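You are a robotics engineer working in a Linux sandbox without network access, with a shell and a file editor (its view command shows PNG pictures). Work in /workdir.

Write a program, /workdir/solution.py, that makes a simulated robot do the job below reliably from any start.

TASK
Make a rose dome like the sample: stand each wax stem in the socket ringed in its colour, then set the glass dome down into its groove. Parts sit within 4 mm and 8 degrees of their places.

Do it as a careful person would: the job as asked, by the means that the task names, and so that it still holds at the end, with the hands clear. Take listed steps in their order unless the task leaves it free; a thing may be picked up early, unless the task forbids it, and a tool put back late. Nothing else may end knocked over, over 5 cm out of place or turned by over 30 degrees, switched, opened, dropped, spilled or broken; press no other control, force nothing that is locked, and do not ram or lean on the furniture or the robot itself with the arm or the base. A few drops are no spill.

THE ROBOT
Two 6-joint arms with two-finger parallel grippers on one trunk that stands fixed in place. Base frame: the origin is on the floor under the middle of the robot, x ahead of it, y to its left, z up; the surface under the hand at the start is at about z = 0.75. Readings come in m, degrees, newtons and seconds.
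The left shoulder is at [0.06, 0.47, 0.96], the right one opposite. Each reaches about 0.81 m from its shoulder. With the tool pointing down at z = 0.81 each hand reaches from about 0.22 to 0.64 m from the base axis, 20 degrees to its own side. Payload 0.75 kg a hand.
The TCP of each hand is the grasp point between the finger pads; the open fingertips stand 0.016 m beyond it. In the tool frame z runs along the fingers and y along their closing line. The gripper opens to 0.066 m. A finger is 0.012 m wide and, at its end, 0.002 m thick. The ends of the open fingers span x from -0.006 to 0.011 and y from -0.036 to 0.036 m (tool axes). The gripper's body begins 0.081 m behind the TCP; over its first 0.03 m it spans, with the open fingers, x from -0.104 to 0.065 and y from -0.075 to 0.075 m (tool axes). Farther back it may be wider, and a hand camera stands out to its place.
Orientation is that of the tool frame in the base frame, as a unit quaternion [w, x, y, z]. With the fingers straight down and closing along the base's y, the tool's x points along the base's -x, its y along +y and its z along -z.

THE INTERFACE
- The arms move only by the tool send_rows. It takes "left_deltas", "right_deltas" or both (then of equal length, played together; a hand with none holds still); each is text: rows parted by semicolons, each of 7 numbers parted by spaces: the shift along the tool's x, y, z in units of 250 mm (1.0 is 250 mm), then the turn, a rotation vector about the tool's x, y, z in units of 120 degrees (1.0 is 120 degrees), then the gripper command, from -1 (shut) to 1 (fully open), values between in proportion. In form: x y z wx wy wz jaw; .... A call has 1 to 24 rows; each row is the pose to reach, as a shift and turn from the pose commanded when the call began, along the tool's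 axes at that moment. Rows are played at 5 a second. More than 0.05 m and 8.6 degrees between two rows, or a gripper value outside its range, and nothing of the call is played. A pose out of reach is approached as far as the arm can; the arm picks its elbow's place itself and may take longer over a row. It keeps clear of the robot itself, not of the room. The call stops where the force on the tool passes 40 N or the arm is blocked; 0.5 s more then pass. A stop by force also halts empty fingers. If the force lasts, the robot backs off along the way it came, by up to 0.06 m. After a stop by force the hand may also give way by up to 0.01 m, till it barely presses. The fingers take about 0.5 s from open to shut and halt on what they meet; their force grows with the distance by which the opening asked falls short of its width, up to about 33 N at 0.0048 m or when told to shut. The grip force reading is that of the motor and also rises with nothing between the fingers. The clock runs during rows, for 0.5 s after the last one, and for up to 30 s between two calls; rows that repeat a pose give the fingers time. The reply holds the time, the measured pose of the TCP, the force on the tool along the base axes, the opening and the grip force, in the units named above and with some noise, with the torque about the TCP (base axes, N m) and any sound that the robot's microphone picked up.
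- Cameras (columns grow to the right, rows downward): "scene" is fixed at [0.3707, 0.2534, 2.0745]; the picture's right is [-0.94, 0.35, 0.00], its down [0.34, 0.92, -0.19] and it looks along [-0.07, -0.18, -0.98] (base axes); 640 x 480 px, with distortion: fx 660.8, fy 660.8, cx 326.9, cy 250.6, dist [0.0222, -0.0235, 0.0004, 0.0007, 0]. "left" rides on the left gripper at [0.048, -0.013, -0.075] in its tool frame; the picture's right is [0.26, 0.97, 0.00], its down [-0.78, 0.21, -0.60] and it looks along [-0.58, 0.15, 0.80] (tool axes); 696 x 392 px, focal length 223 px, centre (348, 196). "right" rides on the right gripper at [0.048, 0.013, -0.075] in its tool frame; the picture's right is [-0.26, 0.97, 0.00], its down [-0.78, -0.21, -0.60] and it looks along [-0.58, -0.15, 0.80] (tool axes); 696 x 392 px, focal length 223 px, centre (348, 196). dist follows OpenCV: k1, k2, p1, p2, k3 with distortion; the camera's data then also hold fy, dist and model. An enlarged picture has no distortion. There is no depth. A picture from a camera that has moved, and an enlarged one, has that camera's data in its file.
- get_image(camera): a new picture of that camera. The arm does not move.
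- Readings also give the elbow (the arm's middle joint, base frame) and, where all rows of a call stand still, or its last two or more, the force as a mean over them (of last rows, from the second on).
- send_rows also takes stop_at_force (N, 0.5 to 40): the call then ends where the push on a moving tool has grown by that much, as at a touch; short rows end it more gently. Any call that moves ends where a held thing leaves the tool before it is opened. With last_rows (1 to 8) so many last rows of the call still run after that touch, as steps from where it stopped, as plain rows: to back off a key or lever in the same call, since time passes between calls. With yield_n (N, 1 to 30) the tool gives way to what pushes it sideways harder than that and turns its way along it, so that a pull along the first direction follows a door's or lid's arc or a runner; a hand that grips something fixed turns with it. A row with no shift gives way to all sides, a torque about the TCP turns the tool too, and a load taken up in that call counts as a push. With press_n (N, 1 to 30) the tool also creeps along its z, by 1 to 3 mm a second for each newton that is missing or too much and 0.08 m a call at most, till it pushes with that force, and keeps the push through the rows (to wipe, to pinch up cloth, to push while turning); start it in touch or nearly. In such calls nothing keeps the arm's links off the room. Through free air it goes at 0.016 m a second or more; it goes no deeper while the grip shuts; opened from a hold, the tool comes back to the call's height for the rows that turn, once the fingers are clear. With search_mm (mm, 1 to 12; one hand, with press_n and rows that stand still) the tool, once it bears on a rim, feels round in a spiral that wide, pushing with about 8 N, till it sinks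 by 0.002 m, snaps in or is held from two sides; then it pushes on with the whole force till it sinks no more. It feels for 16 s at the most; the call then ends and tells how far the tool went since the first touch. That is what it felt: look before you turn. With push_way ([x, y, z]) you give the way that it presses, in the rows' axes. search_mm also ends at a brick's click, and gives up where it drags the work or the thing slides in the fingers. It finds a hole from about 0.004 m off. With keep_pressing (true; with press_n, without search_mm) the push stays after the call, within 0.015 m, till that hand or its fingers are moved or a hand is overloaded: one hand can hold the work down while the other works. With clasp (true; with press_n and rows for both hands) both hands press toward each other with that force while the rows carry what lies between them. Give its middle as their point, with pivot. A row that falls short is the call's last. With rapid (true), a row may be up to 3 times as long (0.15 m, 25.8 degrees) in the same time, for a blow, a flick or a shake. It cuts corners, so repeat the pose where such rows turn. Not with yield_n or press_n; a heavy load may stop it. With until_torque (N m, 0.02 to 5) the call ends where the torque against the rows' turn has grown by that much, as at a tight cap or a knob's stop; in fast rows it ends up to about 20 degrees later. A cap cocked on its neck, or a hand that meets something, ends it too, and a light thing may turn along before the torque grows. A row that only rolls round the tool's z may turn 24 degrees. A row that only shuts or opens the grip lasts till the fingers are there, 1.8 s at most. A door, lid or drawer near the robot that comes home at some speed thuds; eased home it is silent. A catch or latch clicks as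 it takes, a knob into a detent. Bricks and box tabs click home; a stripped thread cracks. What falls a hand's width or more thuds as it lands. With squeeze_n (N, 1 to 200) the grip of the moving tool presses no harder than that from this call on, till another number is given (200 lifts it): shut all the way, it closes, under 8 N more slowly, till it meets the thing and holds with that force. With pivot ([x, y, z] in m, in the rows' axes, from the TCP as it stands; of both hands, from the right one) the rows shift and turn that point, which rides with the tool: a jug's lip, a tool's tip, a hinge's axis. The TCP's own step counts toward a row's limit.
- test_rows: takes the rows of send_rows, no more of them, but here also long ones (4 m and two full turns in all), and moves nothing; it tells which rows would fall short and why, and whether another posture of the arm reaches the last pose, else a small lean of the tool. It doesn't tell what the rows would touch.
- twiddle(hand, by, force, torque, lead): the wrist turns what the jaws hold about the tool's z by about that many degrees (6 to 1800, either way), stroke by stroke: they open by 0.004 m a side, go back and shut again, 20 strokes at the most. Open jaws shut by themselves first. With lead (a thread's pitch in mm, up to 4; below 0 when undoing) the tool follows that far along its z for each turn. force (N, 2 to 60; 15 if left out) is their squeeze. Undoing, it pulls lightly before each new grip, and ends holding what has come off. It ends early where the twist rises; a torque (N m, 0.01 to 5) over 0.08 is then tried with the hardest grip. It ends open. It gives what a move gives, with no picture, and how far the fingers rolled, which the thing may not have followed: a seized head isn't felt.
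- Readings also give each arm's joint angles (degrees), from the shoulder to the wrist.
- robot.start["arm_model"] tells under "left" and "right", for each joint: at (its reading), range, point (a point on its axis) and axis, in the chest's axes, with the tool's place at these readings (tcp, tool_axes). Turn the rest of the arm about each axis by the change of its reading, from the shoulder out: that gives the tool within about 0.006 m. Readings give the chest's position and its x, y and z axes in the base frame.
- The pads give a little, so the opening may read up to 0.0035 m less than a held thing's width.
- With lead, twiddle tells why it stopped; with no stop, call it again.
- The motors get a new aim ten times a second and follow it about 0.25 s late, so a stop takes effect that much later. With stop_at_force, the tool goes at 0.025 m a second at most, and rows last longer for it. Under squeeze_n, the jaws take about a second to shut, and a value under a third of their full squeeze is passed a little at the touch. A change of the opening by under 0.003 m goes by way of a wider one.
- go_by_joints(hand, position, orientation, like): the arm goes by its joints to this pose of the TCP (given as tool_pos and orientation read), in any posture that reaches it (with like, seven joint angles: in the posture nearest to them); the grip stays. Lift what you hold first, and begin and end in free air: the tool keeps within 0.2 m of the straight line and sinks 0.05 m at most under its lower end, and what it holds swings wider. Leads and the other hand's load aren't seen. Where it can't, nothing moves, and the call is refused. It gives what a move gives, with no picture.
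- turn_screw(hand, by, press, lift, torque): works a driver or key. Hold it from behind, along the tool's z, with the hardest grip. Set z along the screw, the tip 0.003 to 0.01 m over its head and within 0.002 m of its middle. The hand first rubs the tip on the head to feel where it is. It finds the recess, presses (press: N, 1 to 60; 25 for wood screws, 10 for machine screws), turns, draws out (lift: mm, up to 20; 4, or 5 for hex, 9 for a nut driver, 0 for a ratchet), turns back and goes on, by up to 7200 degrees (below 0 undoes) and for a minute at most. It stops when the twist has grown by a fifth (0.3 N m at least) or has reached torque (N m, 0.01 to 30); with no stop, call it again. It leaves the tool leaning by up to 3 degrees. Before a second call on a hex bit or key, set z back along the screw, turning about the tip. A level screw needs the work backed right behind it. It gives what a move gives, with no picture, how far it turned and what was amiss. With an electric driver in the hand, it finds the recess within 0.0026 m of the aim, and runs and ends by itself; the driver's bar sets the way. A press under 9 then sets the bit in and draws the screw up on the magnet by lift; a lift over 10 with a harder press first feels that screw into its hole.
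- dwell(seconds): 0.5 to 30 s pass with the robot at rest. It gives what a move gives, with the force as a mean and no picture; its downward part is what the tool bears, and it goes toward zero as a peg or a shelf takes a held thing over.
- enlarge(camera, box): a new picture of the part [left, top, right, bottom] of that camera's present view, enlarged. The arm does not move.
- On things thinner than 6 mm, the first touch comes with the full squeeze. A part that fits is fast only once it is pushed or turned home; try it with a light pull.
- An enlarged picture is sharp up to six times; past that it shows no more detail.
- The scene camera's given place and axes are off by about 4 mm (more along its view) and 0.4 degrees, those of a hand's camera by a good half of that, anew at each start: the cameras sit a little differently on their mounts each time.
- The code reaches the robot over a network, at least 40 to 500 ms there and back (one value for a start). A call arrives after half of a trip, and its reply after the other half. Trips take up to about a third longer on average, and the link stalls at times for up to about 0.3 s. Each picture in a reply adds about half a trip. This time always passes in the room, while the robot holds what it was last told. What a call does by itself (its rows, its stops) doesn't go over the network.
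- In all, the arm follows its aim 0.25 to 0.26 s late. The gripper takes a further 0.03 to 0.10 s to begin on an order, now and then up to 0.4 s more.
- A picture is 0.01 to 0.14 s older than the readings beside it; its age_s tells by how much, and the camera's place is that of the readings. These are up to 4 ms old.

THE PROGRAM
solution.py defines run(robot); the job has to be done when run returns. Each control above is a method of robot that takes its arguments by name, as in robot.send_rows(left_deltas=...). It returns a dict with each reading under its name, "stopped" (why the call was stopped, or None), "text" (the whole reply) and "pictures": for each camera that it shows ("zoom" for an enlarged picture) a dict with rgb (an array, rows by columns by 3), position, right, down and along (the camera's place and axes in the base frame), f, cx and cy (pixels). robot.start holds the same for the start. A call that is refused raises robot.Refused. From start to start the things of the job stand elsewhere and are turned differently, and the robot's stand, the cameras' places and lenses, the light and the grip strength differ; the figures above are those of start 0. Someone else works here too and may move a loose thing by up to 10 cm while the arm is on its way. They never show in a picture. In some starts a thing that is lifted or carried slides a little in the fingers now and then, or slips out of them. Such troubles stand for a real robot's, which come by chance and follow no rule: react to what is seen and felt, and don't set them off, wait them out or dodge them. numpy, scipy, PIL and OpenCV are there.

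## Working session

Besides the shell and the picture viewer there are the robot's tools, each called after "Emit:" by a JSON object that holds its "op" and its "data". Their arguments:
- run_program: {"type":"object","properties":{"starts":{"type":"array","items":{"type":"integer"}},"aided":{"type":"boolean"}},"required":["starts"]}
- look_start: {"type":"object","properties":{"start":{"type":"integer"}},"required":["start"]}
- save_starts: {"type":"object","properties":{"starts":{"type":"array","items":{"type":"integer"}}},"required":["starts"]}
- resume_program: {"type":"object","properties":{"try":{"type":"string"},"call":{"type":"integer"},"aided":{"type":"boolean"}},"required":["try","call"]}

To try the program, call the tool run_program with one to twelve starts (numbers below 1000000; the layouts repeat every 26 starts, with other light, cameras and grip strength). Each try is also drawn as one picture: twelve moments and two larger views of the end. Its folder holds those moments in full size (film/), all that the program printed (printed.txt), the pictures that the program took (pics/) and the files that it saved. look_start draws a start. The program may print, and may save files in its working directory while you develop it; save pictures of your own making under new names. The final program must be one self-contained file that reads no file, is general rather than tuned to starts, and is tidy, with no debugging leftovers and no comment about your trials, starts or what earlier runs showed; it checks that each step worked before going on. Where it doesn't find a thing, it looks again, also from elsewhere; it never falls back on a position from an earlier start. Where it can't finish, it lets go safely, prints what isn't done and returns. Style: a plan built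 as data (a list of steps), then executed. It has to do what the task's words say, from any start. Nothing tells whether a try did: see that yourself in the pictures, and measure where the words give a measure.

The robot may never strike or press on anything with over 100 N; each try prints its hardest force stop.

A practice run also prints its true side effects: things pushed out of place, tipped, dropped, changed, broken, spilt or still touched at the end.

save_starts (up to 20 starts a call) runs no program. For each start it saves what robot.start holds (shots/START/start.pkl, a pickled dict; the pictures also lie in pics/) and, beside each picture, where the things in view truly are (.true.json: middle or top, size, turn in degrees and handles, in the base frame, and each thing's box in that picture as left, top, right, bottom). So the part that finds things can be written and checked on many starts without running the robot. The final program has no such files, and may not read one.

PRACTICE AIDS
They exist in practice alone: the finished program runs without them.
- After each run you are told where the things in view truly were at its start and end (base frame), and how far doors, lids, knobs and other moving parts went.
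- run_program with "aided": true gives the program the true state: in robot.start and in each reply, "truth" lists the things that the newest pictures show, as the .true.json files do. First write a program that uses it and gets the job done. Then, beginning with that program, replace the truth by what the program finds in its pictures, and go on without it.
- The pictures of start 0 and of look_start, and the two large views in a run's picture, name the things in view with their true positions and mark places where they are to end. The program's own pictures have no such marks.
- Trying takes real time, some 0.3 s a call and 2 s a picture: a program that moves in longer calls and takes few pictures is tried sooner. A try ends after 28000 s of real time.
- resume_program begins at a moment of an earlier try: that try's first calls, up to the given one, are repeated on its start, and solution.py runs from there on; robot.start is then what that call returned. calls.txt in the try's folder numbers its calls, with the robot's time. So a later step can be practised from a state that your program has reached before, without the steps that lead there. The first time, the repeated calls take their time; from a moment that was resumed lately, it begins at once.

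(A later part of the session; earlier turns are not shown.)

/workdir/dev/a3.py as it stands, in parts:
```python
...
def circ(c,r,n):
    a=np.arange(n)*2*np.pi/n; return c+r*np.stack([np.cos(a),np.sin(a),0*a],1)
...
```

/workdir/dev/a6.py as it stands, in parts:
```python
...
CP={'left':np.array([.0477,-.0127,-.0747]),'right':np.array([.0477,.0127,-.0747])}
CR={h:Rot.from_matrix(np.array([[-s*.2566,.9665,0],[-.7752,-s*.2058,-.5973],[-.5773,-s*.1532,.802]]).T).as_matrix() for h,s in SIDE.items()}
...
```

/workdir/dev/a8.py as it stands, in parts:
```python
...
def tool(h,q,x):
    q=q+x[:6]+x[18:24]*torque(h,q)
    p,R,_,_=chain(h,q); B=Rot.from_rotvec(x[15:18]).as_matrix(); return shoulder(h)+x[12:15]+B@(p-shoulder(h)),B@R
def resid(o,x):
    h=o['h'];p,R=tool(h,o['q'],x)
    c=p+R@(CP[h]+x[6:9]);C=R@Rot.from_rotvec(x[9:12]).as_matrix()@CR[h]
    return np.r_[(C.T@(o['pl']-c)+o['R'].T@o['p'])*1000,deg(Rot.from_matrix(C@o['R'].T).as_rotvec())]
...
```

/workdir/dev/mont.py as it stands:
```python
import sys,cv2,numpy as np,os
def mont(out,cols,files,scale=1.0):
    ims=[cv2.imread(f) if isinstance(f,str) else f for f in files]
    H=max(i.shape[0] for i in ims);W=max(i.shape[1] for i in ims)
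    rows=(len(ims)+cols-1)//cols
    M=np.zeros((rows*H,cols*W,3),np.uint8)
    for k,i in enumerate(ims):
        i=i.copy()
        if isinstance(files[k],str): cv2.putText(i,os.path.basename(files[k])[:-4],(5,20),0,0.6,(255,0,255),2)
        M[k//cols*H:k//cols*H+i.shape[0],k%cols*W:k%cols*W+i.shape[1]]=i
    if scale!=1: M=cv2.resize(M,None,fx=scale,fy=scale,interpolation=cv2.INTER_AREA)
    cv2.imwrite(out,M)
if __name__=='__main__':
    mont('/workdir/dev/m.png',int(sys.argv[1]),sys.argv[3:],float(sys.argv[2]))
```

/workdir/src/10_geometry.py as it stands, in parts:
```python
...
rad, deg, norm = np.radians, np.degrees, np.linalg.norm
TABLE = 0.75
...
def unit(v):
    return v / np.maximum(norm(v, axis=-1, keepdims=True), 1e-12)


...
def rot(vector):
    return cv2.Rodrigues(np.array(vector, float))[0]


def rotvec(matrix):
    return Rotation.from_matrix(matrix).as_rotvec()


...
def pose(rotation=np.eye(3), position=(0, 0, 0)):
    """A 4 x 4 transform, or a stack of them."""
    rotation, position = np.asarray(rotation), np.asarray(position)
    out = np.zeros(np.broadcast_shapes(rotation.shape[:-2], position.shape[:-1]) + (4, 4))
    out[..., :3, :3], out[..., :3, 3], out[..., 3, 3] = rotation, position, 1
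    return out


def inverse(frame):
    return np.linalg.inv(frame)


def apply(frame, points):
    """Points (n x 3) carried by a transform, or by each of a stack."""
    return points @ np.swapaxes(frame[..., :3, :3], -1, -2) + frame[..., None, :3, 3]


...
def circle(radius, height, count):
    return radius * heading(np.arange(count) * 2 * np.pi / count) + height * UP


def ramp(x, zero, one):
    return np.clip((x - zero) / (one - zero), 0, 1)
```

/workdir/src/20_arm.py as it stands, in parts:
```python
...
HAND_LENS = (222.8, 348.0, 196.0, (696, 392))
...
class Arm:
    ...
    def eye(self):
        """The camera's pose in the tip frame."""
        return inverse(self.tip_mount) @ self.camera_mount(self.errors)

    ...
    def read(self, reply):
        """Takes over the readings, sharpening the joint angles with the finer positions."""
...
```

```bash
cd /workdir; cat > src/30_view.py <<'E'

# ---------------------------------------------------------------- pictures

class View:
    """A picture with its camera's pose. `field(name)` tells, from 0 to 1, how much each
    pixel looks like that material."""

    def __init__(self, rgb, camera, f, cx, cy):
        self.rgb, self.camera, self.f, self.centre = rgb, camera, f, np.array([cx, cy]) - 0.5
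        self.seen = np.ones(rgb.shape[:2], np.float32)
        self.fields = {}

    @property
    def origin(self):
        return self.camera[:3, 3]

    def project(self, points, camera=None):
        camera = self.camera if camera is None else camera
        local = (points - camera[:3, 3]) @ camera[:3, :3]
        return self.centre + self.f * local[..., :2] / np.maximum(local[..., 2:], 1e-3)

    def rays(self, pixels):
        flat = (np.asarray(pixels, float) - self.centre) / self.f
        return unit(flat @ self.camera[:3, :2].T + self.camera[:3, 2])

    def on_level(self, pixels, height):
        rays = self.rays(pixels)
        return self.origin + rays * ((height - self.origin[2]) / rays[..., 2])[..., None]

    def scale(self, point):
        """Pixels per metre at a point."""
        return self.f / max((point - self.origin) @ self.camera[:3, 2], 0.02)

    def field(self, name, blur=0.0):
        key = name, round(blur, 1)
        if key not in self.fields:
            self.fields[key] = (cv2.GaussianBlur(self.field(name), (0, 0), key[1]) if key[1]
                                else self.material(name).astype(np.float32))
        return self.fields[key]

    def material(self, name):
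        image = cv2.GaussianBlur(self.rgb, (0, 0), 0.7)
        light = image.max(axis=2)
        red, green, blue = np.moveaxis(np.log(image + 8), 2, 0)
        rg, gb = red - green, green - blue
        return {
            "green": lambda: ramp(rg, -0.02, -0.24) * ramp(gb, 0.08, 0.3),
            "red": lambda: ramp(rg, 0.55, 0.85) * ramp(gb, 0.9, 0.6),
            "yellow": lambda: (ramp(gb, 0.55, 0.8) * ramp(rg, 0.6, 0.45) * ramp(rg, -0.05, 0.05)
                               * ramp(light, 50, 90)),
            "pink": lambda: (ramp(rg, 0.15, 0.3) * ramp(gb, 0.1, 0.0) * ramp(rg, 1.0, 0.8)
                             * ramp(light, 70, 120)),
            "gold": lambda: ramp(gb, 0.5, 0.9) * ramp(rg, 0.0, 0.1),
            "wood": lambda: ramp(gb, 0.15, 0.3) * ramp(rg, 0.05, 0.12) * ramp(light, 90, 120),
            "brown": lambda: ramp(rg + gb, 0.05, 0.22) * ramp(rg, 0, 0.07) * ramp(light, 160, 120),
            "dark": lambda: ramp(light, 130, 30),
            "light": lambda: green,
            "tint": lambda: -rg,
        }[name]()

    def hide(self, pieces, margin=2):
        """Marks what lies behind these convex solids as not seen."""
        for corners in pieces:
            outline = cv2.convexHull(np.round(self.project(corners)).astype(np.int32))
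            cv2.fillConvexPoly(self.seen, outline, 0)
            cv2.polylines(self.seen, [outline], True, 0, 2 * margin + 1)

    def find_edges(self, name, pixels, outward, reach):
        """Along each outward normal, where the material ends, and how clearly."""
        steps = np.arange(-reach - 3, reach + 3.01, 0.5)
        track = pixels[:, None] + outward[:, None] * steps[:, None]
        kernel = -np.arange(-6, 7) * np.exp(-np.arange(-6, 7) ** 2 / 18)
        kernel = (kernel / kernel[:6].sum()).astype(np.float32)
        drop = cv2.filter2D(sample(self.field(name), track), -1, kernel[None])
        drop *= cv2.erode(sample(self.seen, track), np.ones((1, 11), np.uint8))
        drop, steps = drop[:, 5:-5], steps[5:-5]
        best = np.argmax((drop * (1 - 0.3 * (steps / reach) ** 2))[:, 1:-1], axis=1) + 1
        before, peak, after = (drop[np.arange(len(best)), best + k] for k in (-1, 0, 1))
        fine = np.clip(0.5 * (before - after) / np.minimum(before - 2 * peak + after, -1e-6), -1, 1)
        return pixels + outward * (steps[best] + 0.5 * fine)[:, None], peak


def sample(image, pixels):
    """Bilinear values of an image; zero outside it."""
    flat = pixels.reshape(-1, 2).astype(np.float32)
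    grid = np.resize(flat, (len(flat) // 1024 + 1, 1024, 2))
    return cv2.remap(image, grid, None, cv2.INTER_LINEAR).ravel()[:len(flat)].reshape(pixels.shape[:-1])


def outline(view, corners, spacing):
    """Points along the outline of a convex solid in a view, and their outward normals there."""
    pixels = view.project(corners)
    order = cv2.convexHull(pixels.astype(np.float32), returnPoints=False).ravel()
    ends = np.roll(order, -1)
    sides = pixels[ends] - pixels[order]
    run = np.concatenate([[0], np.cumsum(norm(sides, axis=1))])
    at = np.linspace(0, run[-1], int(np.clip(run[-1] / spacing, 16, 400)), endpoint=False)
    side = np.searchsorted(run, at, side="right") - 1
    share = ((at - run[side]) / (run[side + 1] - run[side]))[:, None]
    points = corners[order[side]] * (1 - share) + corners[ends[side]] * share
    normals = unit(sides[side][:, ::-1] * [1, -1])
    return points, normals * np.sign(np.sum((view.project(points) - pixels.mean(0)) * normals))


def best_shift(view, marks, reach):
    """The shift in the picture, within `reach` pixels, that best lays weighted marks on their
    materials; marks are (material, pixels, weight)."""
    reach = int(reach)
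    total = np.zeros((2 * reach + 1, 2 * reach + 1), np.float32)
    for name, pixels, weight in marks:
        padded = np.pad(view.field(name, 1.5), 2 * reach + 1)
        for u, v in np.round(pixels).astype(int) + reach + 1:
            window = padded[max(v, 0):max(v + 2 * reach + 1, 0), max(u, 0):max(u + 2 * reach + 1, 0)]
            if window.shape == total.shape:
                total += weight / len(pixels) * window
    row, column = np.unravel_index(np.argmax(total), total.shape)
    return np.array([column, row]) - reach, total[row, column]


def solve(residuals, count, rounds=6):
    """Robust least squares over unknowns that each have a unit Gaussian prior. Gives the
    unknowns, their covariance and the residuals."""
    x = np.zeros(count)
    for index in range(rounds):
        gap = residuals(x)
        if index % 2 == 0:
            slopes = np.stack([(residuals(x + 1e-4 * e) - gap) / 1e-4 for e in np.eye(count)], axis=1)
        width = max(1.5, 2 * np.median(abs(gap))) if len(gap) else 1
        weighted = slopes.T / (1 + (gap / width) ** 2)
        stiffness = weighted @ slopes + np.eye(count)
        x = x - np.linalg.solve(stiffness, weighted @ gap + x)
    return x, np.linalg.inv(stiffness), residuals(x)


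class Eyes:
    """Takes pictures, balances their colours and gives them their calibrated poses."""

    def __init__(self, robot, arms):
        self.robot, self.arms = robot, arms
        picture = robot.start["pictures"]["scene"]
        axes = np.stack([picture["right"], picture["down"], picture["along"]], axis=1)
        self.scene_pose = pose(rot(rotvec(axes)), picture["position"])
        self.scene_lens = picture["f"], picture["cx"], picture["cy"], picture["rgb"].shape[1::-1]
        self.whites = {name: [] for name in ("scene", *arms)}

    def pose_and_lens(self, name):
        if name == "scene":
            return self.scene_pose, self.scene_lens
        return self.arms[name].tip @ self.arms[name].eye, HAND_LENS

    def balanced(self, name, rgb):
        pixels = rgb[::4, ::4].reshape(-1, 3).astype(np.float32)
        light = pixels.max(axis=1)
        pale = pixels[(pixels.min(axis=1) > 0.76 * light) & (light > 110) & (light < 250)]
        if len(pale) > 500:
            self.whites[name].append(np.median(pale / pale.mean(axis=1, keepdims=True), axis=0))
        return (rgb / np.median(self.whites[name] or [np.ones(3)], axis=0)).astype(np.float32)

    def crop(self, name, box):
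        """An enlarged view of a box in a camera's picture."""
        picture = self.robot.enlarge(camera=name, box=[int(round(x)) for x in box])["pictures"]["zoom"]
        view = View(self.balanced(name, picture["rgb"]), self.scene_pose,
                    picture["f"], picture["cx"], picture["cy"])
        if name in self.arms:
            arm = self.arms[name]
            view.camera = arm.tip @ arm.eye
            view.hide([apply(arm.tip, piece) for piece in finger_solids(arm.opening)])
        return view

    def look(self, name, points, margin):
        """The closest view that holds these points with a margin around them."""
        camera, (f, cx, cy, size) = self.pose_and_lens(name)
        local = apply(inverse(camera), np.atleast_2d(points))
        depth = np.maximum(local[:, 2:], 0.02)
        pixels, pad = [cx, cy] + f * local[:, :2] / depth, f * margin / depth
        low, high = np.clip([(pixels - pad).min(0), (pixels + pad).max(0)], 0, size)
        half = np.clip(np.max((high - low) / size), 1 / 6, 1) * np.array(size) / 2
        middle = np.clip((low + high) / 2, half, size - half)
        return self.crop(name, [*(middle - half), *(middle + half)])

    def tiles(self, name):
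        """The whole picture of a camera as four enlarged views."""
        size = np.array(self.pose_and_lens(name)[1][3])
        return [self.crop(name, [*(size * corner), *(size * np.add(corner, 0.525))])
                for corner in itertools.product((0, 0.475), repeat=2)]


MAP_CORNER, MAP_SIZE, MAP_LEVEL = np.array([0.85, 0.65]), (1200, 720), TABLE + 0.008


def top_view(tiles):
    """Views taken from one place, joined into a view straight down with a millimetre to the pixel."""
    origin = tiles[0].origin
    camera = pose([[0, -1, 0], [-1, 0, 0], [0, 0, -1]], origin)
    centre = 1000 * (MAP_CORNER - origin[:2])[::-1]
    view = View(np.zeros(MAP_SIZE[::-1] + (3,), np.float32), camera,
                1000 * (origin[2] - MAP_LEVEL), *centre)
    view.seen[:] = 0
    ground = view.on_level(np.stack(np.meshgrid(*map(np.arange, MAP_SIZE)), axis=-1), MAP_LEVEL)
    for tile in tiles:
        source = tile.project(ground).astype(np.float32)
        covered = cv2.remap(tile.seen, source, None, cv2.INTER_LINEAR) > 0.999
        view.rgb[covered] = cv2.remap(tile.rgb, source, None, cv2.INTER_LINEAR)[covered]
        view.seen[covered] = 1
    return view

E
cat > dev/t.py <<'E'
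import sys,glob,json,pickle,os
sys.path.insert(0,'/workdir/dev')
exec(''.join(open(p).read() for p in sorted(glob.glob('/workdir/src/*.py'))))
from mont import mont
np.set_printoptions(precision=4,suppress=True,linewidth=200)
def loadlog(run):
    LOG,NOTES=pickle.load(open(f'{run}/log.pkl','rb')); return LOG,NOTES
def rgbof(f): return cv2.imread(f)[:,:,::-1].copy()
class Replay:
    class Refused(Exception): pass
    def __init__(s,run):
        s.run=run; s.log,s.notes=loadlog(run); s.log=[e for e in s.log if not isinstance(e[2],str)]; s.n=0; s.start=s.get(0)
    def get(s,n):
        r=s.log[n][2]
        for c,p in r['pictures'].items(): p['rgb']=rgbof(f'{s.run}/pics/{n:03d}_{c}.png')
        return r
    def __getattr__(s,name):
        def call(**kw):
            s.n+=1; assert s.log[s.n][0]==name,(s.n,name,s.log[s.n][0]); return s.get(s.n)
        return call
def show(view): return np.clip(view.rgb[:,:,::-1],0,255).astype(np.uint8).copy()
def dots(im,px,c=(255,0,0),r=1):
    for u in np.atleast_2d(px): 
        if np.all(abs(u)<5000): cv2.circle(im,tuple(np.round(u).astype(int)),r,c,-1)
E
cat > dev/b1.py <<'E'
exec(open('/workdir/dev/t.py').read())
ims=[]
for n in (3,7,11,4):
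    r=Replay(f'runs/006_start{n}'); r.n=5
    e=Eyes(r,{}); v=top_view(e.tiles('scene'))
    F=v.field
    c=F('green')[...,None]*[0,255,0]+F('red')[...,None]*[0,0,255]+F('yellow')[...,None]*[0,255,255]+F('pink')[...,None]*[255,100,255]+F('brown')[...,None]*[120,0,0]+F('wood')[...,None]*[50,50,50]
    ims+=[show(v)[60:,100:1150],np.clip(c,0,255).astype(np.uint8)[60:,100:1150]]
mont('dev/m.png',2,ims,.75)
E
python3 dev/b1.py
```

```text
[ WARN:0@0.493] global loadsave.cpp:275 findDecoder imread_('runs/006_start3/pics/006_zoom.png'): can't open/read file: check file path/integrity
Traceback (most recent call last):
  File "/workdir/dev/b1.py", line 5, in <module>
    e=Eyes(r,{}); v=top_view(e.tiles('scene'))
                             ~~~~~~~^^^^^^^^^
  File "<string>", line 491, in tiles
  File "<string>", line 468, in crop
  File "<string>", line 19, in call
  File "<string>", line 15, in get
  File "<string>", line 8, in rgbof
TypeError: 'NoneType' object is not subscriptable
```

View /workdir/dev/m.png

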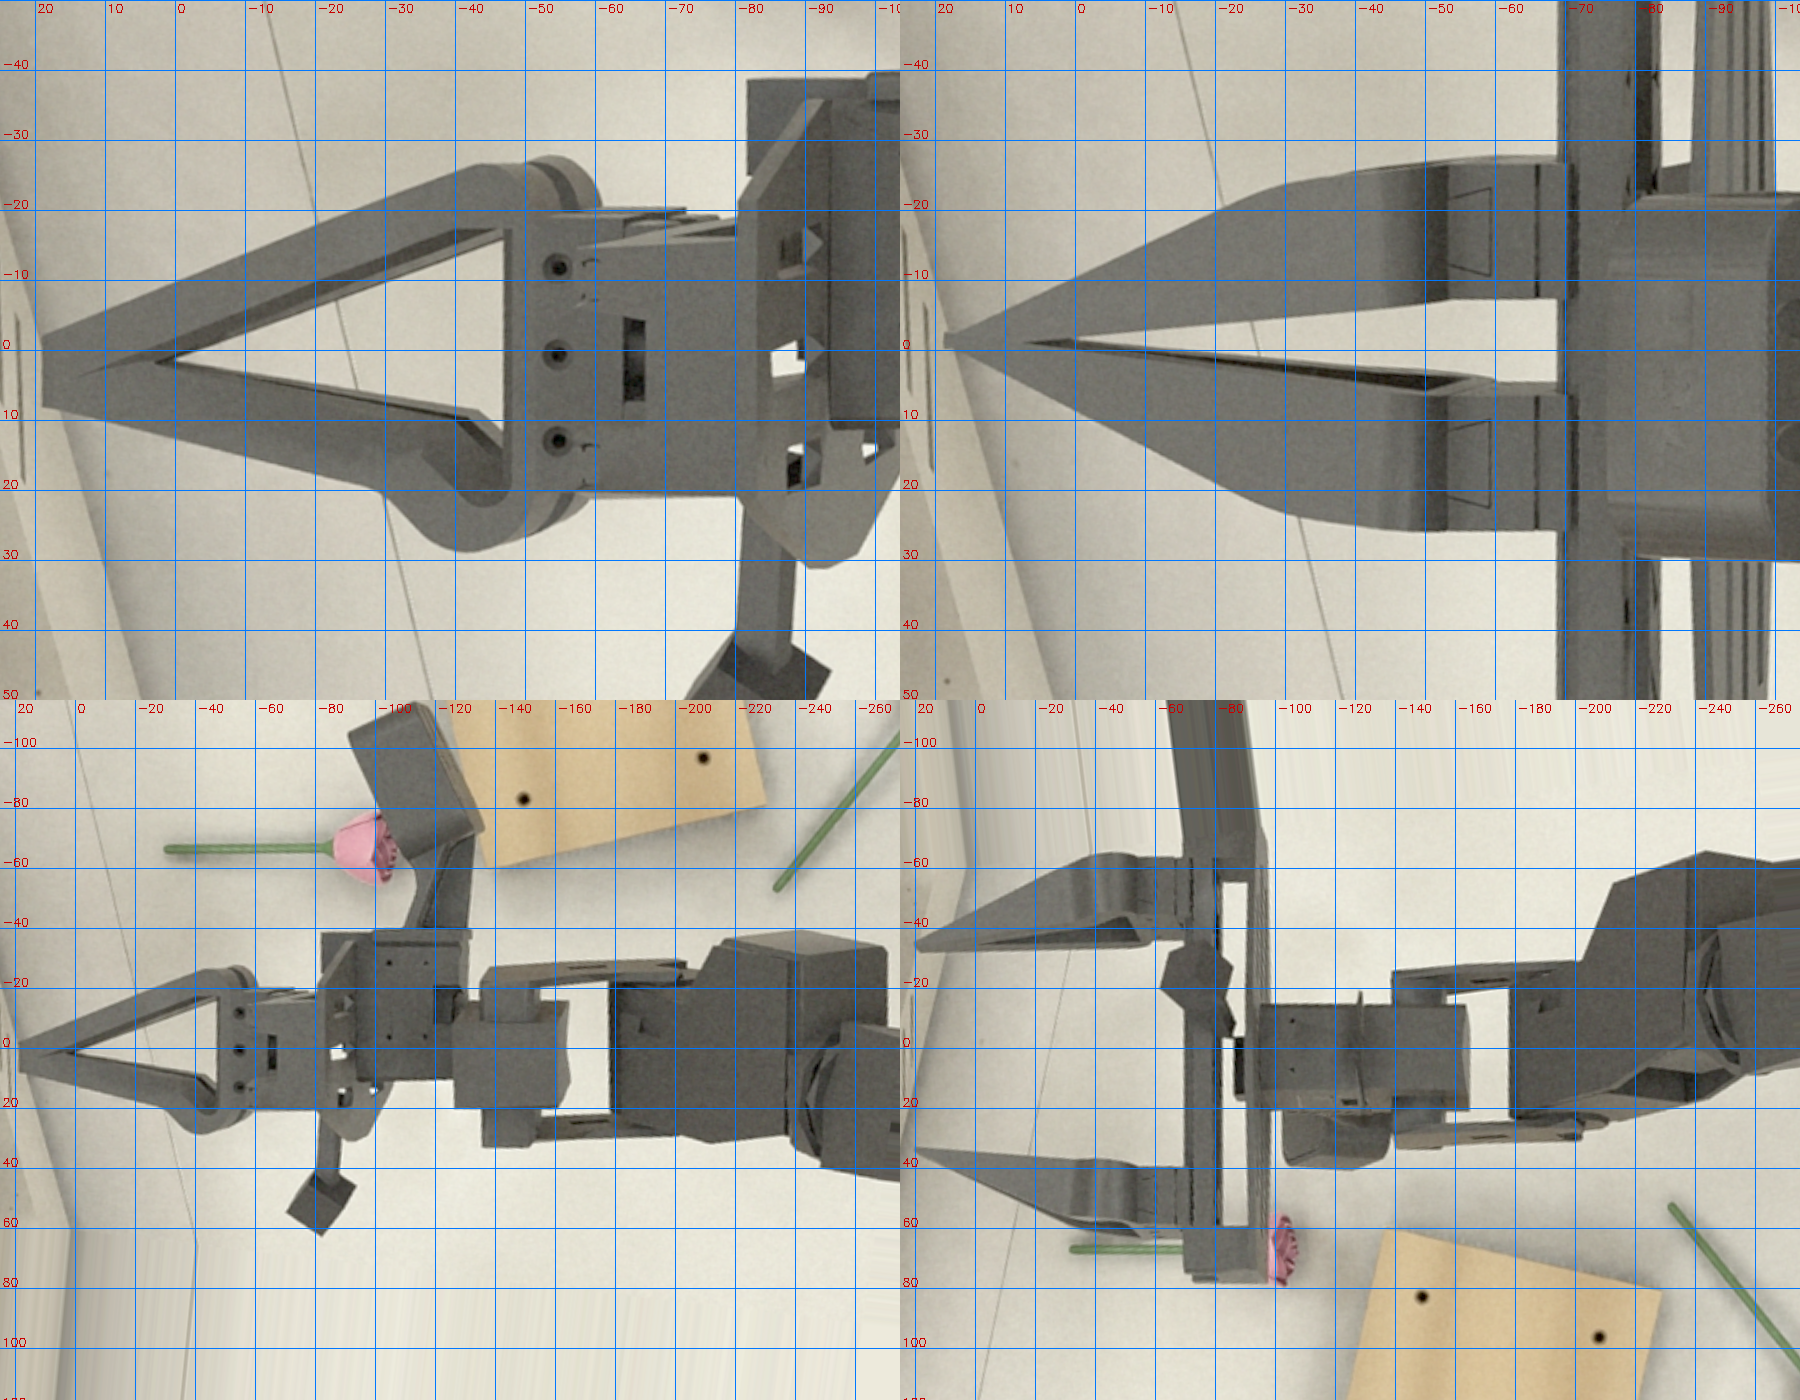

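```bash
cd /workdir; ls runs/006_start3/pics | tr '\n' ' '; ls runs/005_start9/pics/*.png | xargs -n1 basename | head -30| tr '\n' ' '; python3 - <<'E'
import re
s=open('/workdir/dev/t.py').read()
s=s.replace("s.n=0; s.start=s.get(0)","""s.n=0
        nums=sorted({int(os.path.basename(f).split('_')[0]) for f in glob.glob(f'{run}/pics/*.png')})
        s.num=dict(zip([i for i,e in enumerate(s.log) if e[2]['pictures']],nums)); s.start=s.get(0)""").replace("{n:03d}_{c}","{s.num[n]:03d}_{c}")
open('/workdir/dev/t.py','w').write(s)
E
rm dev/m.png; python3 dev/b1.py
```

```text
000_left.json 000_left.png 000_right.json 000_right.png 000_scene.json 000_scene.png 006_scene.json 006_scene.png 007_zoom.json 007_zoom.png 008_zoom.json 008_zoom.png 009_zoom.json 009_zoom.png 010_zoom.json 010_zoom.png 000_left.png 000_right.png 000_scene.png 006_zoom.png 008_zoom.png 010_zoom.png 013_zoom.png 015_zoom.png 018_zoom.png 020_zoom.png 023_zoom.png 025_zoom.png 028_zoom.png 030_zoom.png 033_zoom.png 035_zoom.png 037_zoom.png 040_zoom.png 042_zoom.png 045_zoom.png 047_zoom.png 050_zoom.png 052_zoom.png 054_zoom.png 057_zoom.png 059_zoom.png 062_zoom.png 065_zoom.png 067_zoom.png 070_zoom.png xargs: basename: terminated by signal 13
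```

View /workdir/dev/m.png

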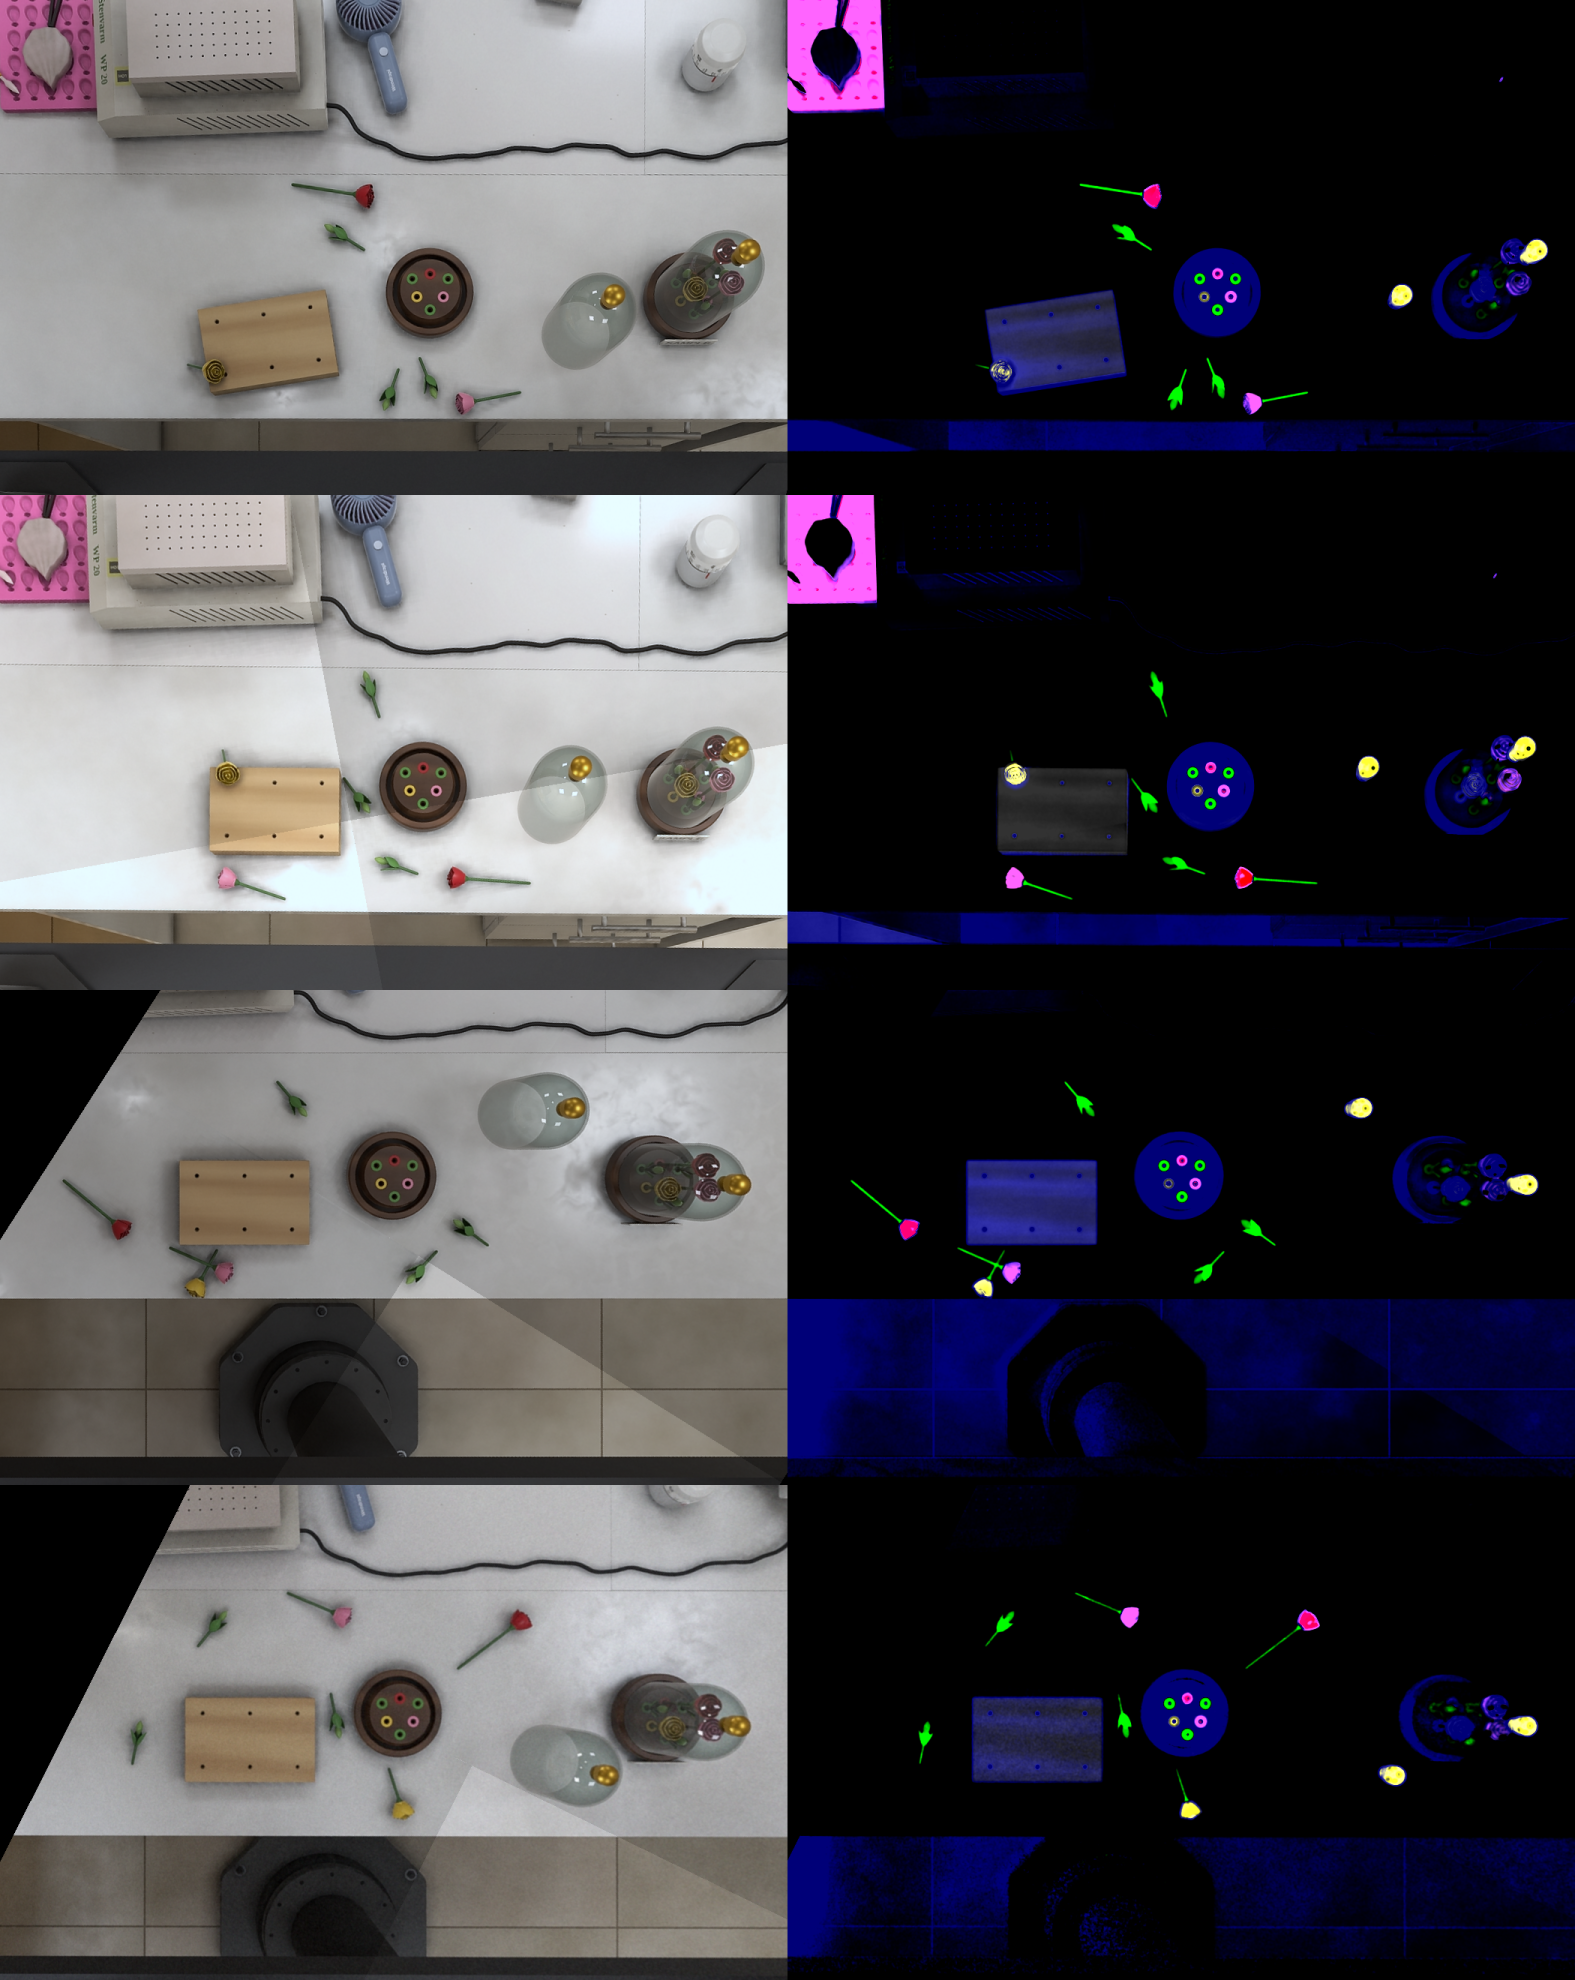

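```bash
cd /workdir; cat > dev/a9.py <<'E'
import sys,json; sys.path.insert(0,'dev')
exec(open('dev/a8.py').read().split("E=[o for")[0])
E=[o for o in D if o['n']==0 and o['h']=='right']
x=least_squares(lambda y:np.r_[np.concatenate([resid(o,y*sg)*[4,4,3,10,10,20] for o in E]),y],np.zeros(24),max_nfev=5).x*sg
p,R=tool('right',rad([51.3,13.09,84.41,.05,83.41,50.98]),x);c=p+R@(CP['right']+x[6:9]);C=R@Rot.from_rotvec(x[9:12]).as_matrix()@CR['right']
sc=[o for o in out if o['n']==0 and o['h']=='scene'][0]
ims=[]
glass=[(46,0),(46,95),(44,107),(38,118),(28,127),(14,133)];knob=[(8.5,135),(12,145),(12,160),(8,165),(1,167)]
for n,(Rc,pc),box in (('013',(C,c),(230,30,460,380)),('009',(sc['R'],sc['p']+[.445,-.02,.778]),(160,40,540,420))):
    pic=json.load(open(f'runs/004_start0/pics/{n}_zoom.json'));im=cv2.imread(f'runs/004_start0/pics/{n}_zoom.png')
    im=cv2.resize(im,None,fx=2,fy=2,interpolation=cv2.INTER_CUBIC)
    for r,z in glass+knob:
        for u in pj(pic,Rc,pc,circ(np.array([.491,-.17,.75+z/1000]),r/1000,60 if r>13 else 24)): cv2.circle(im,tuple((2*u+.5).round().astype(int)),1,(255,0,0),-1)
    ims.append(im[2*box[1]:2*box[3],2*box[0]:2*box[2]])
mont('dev/m.png',2,ims[::-1])
E
rm dev/m.png; python3 dev/a9.py
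```

```text
(no output)
```

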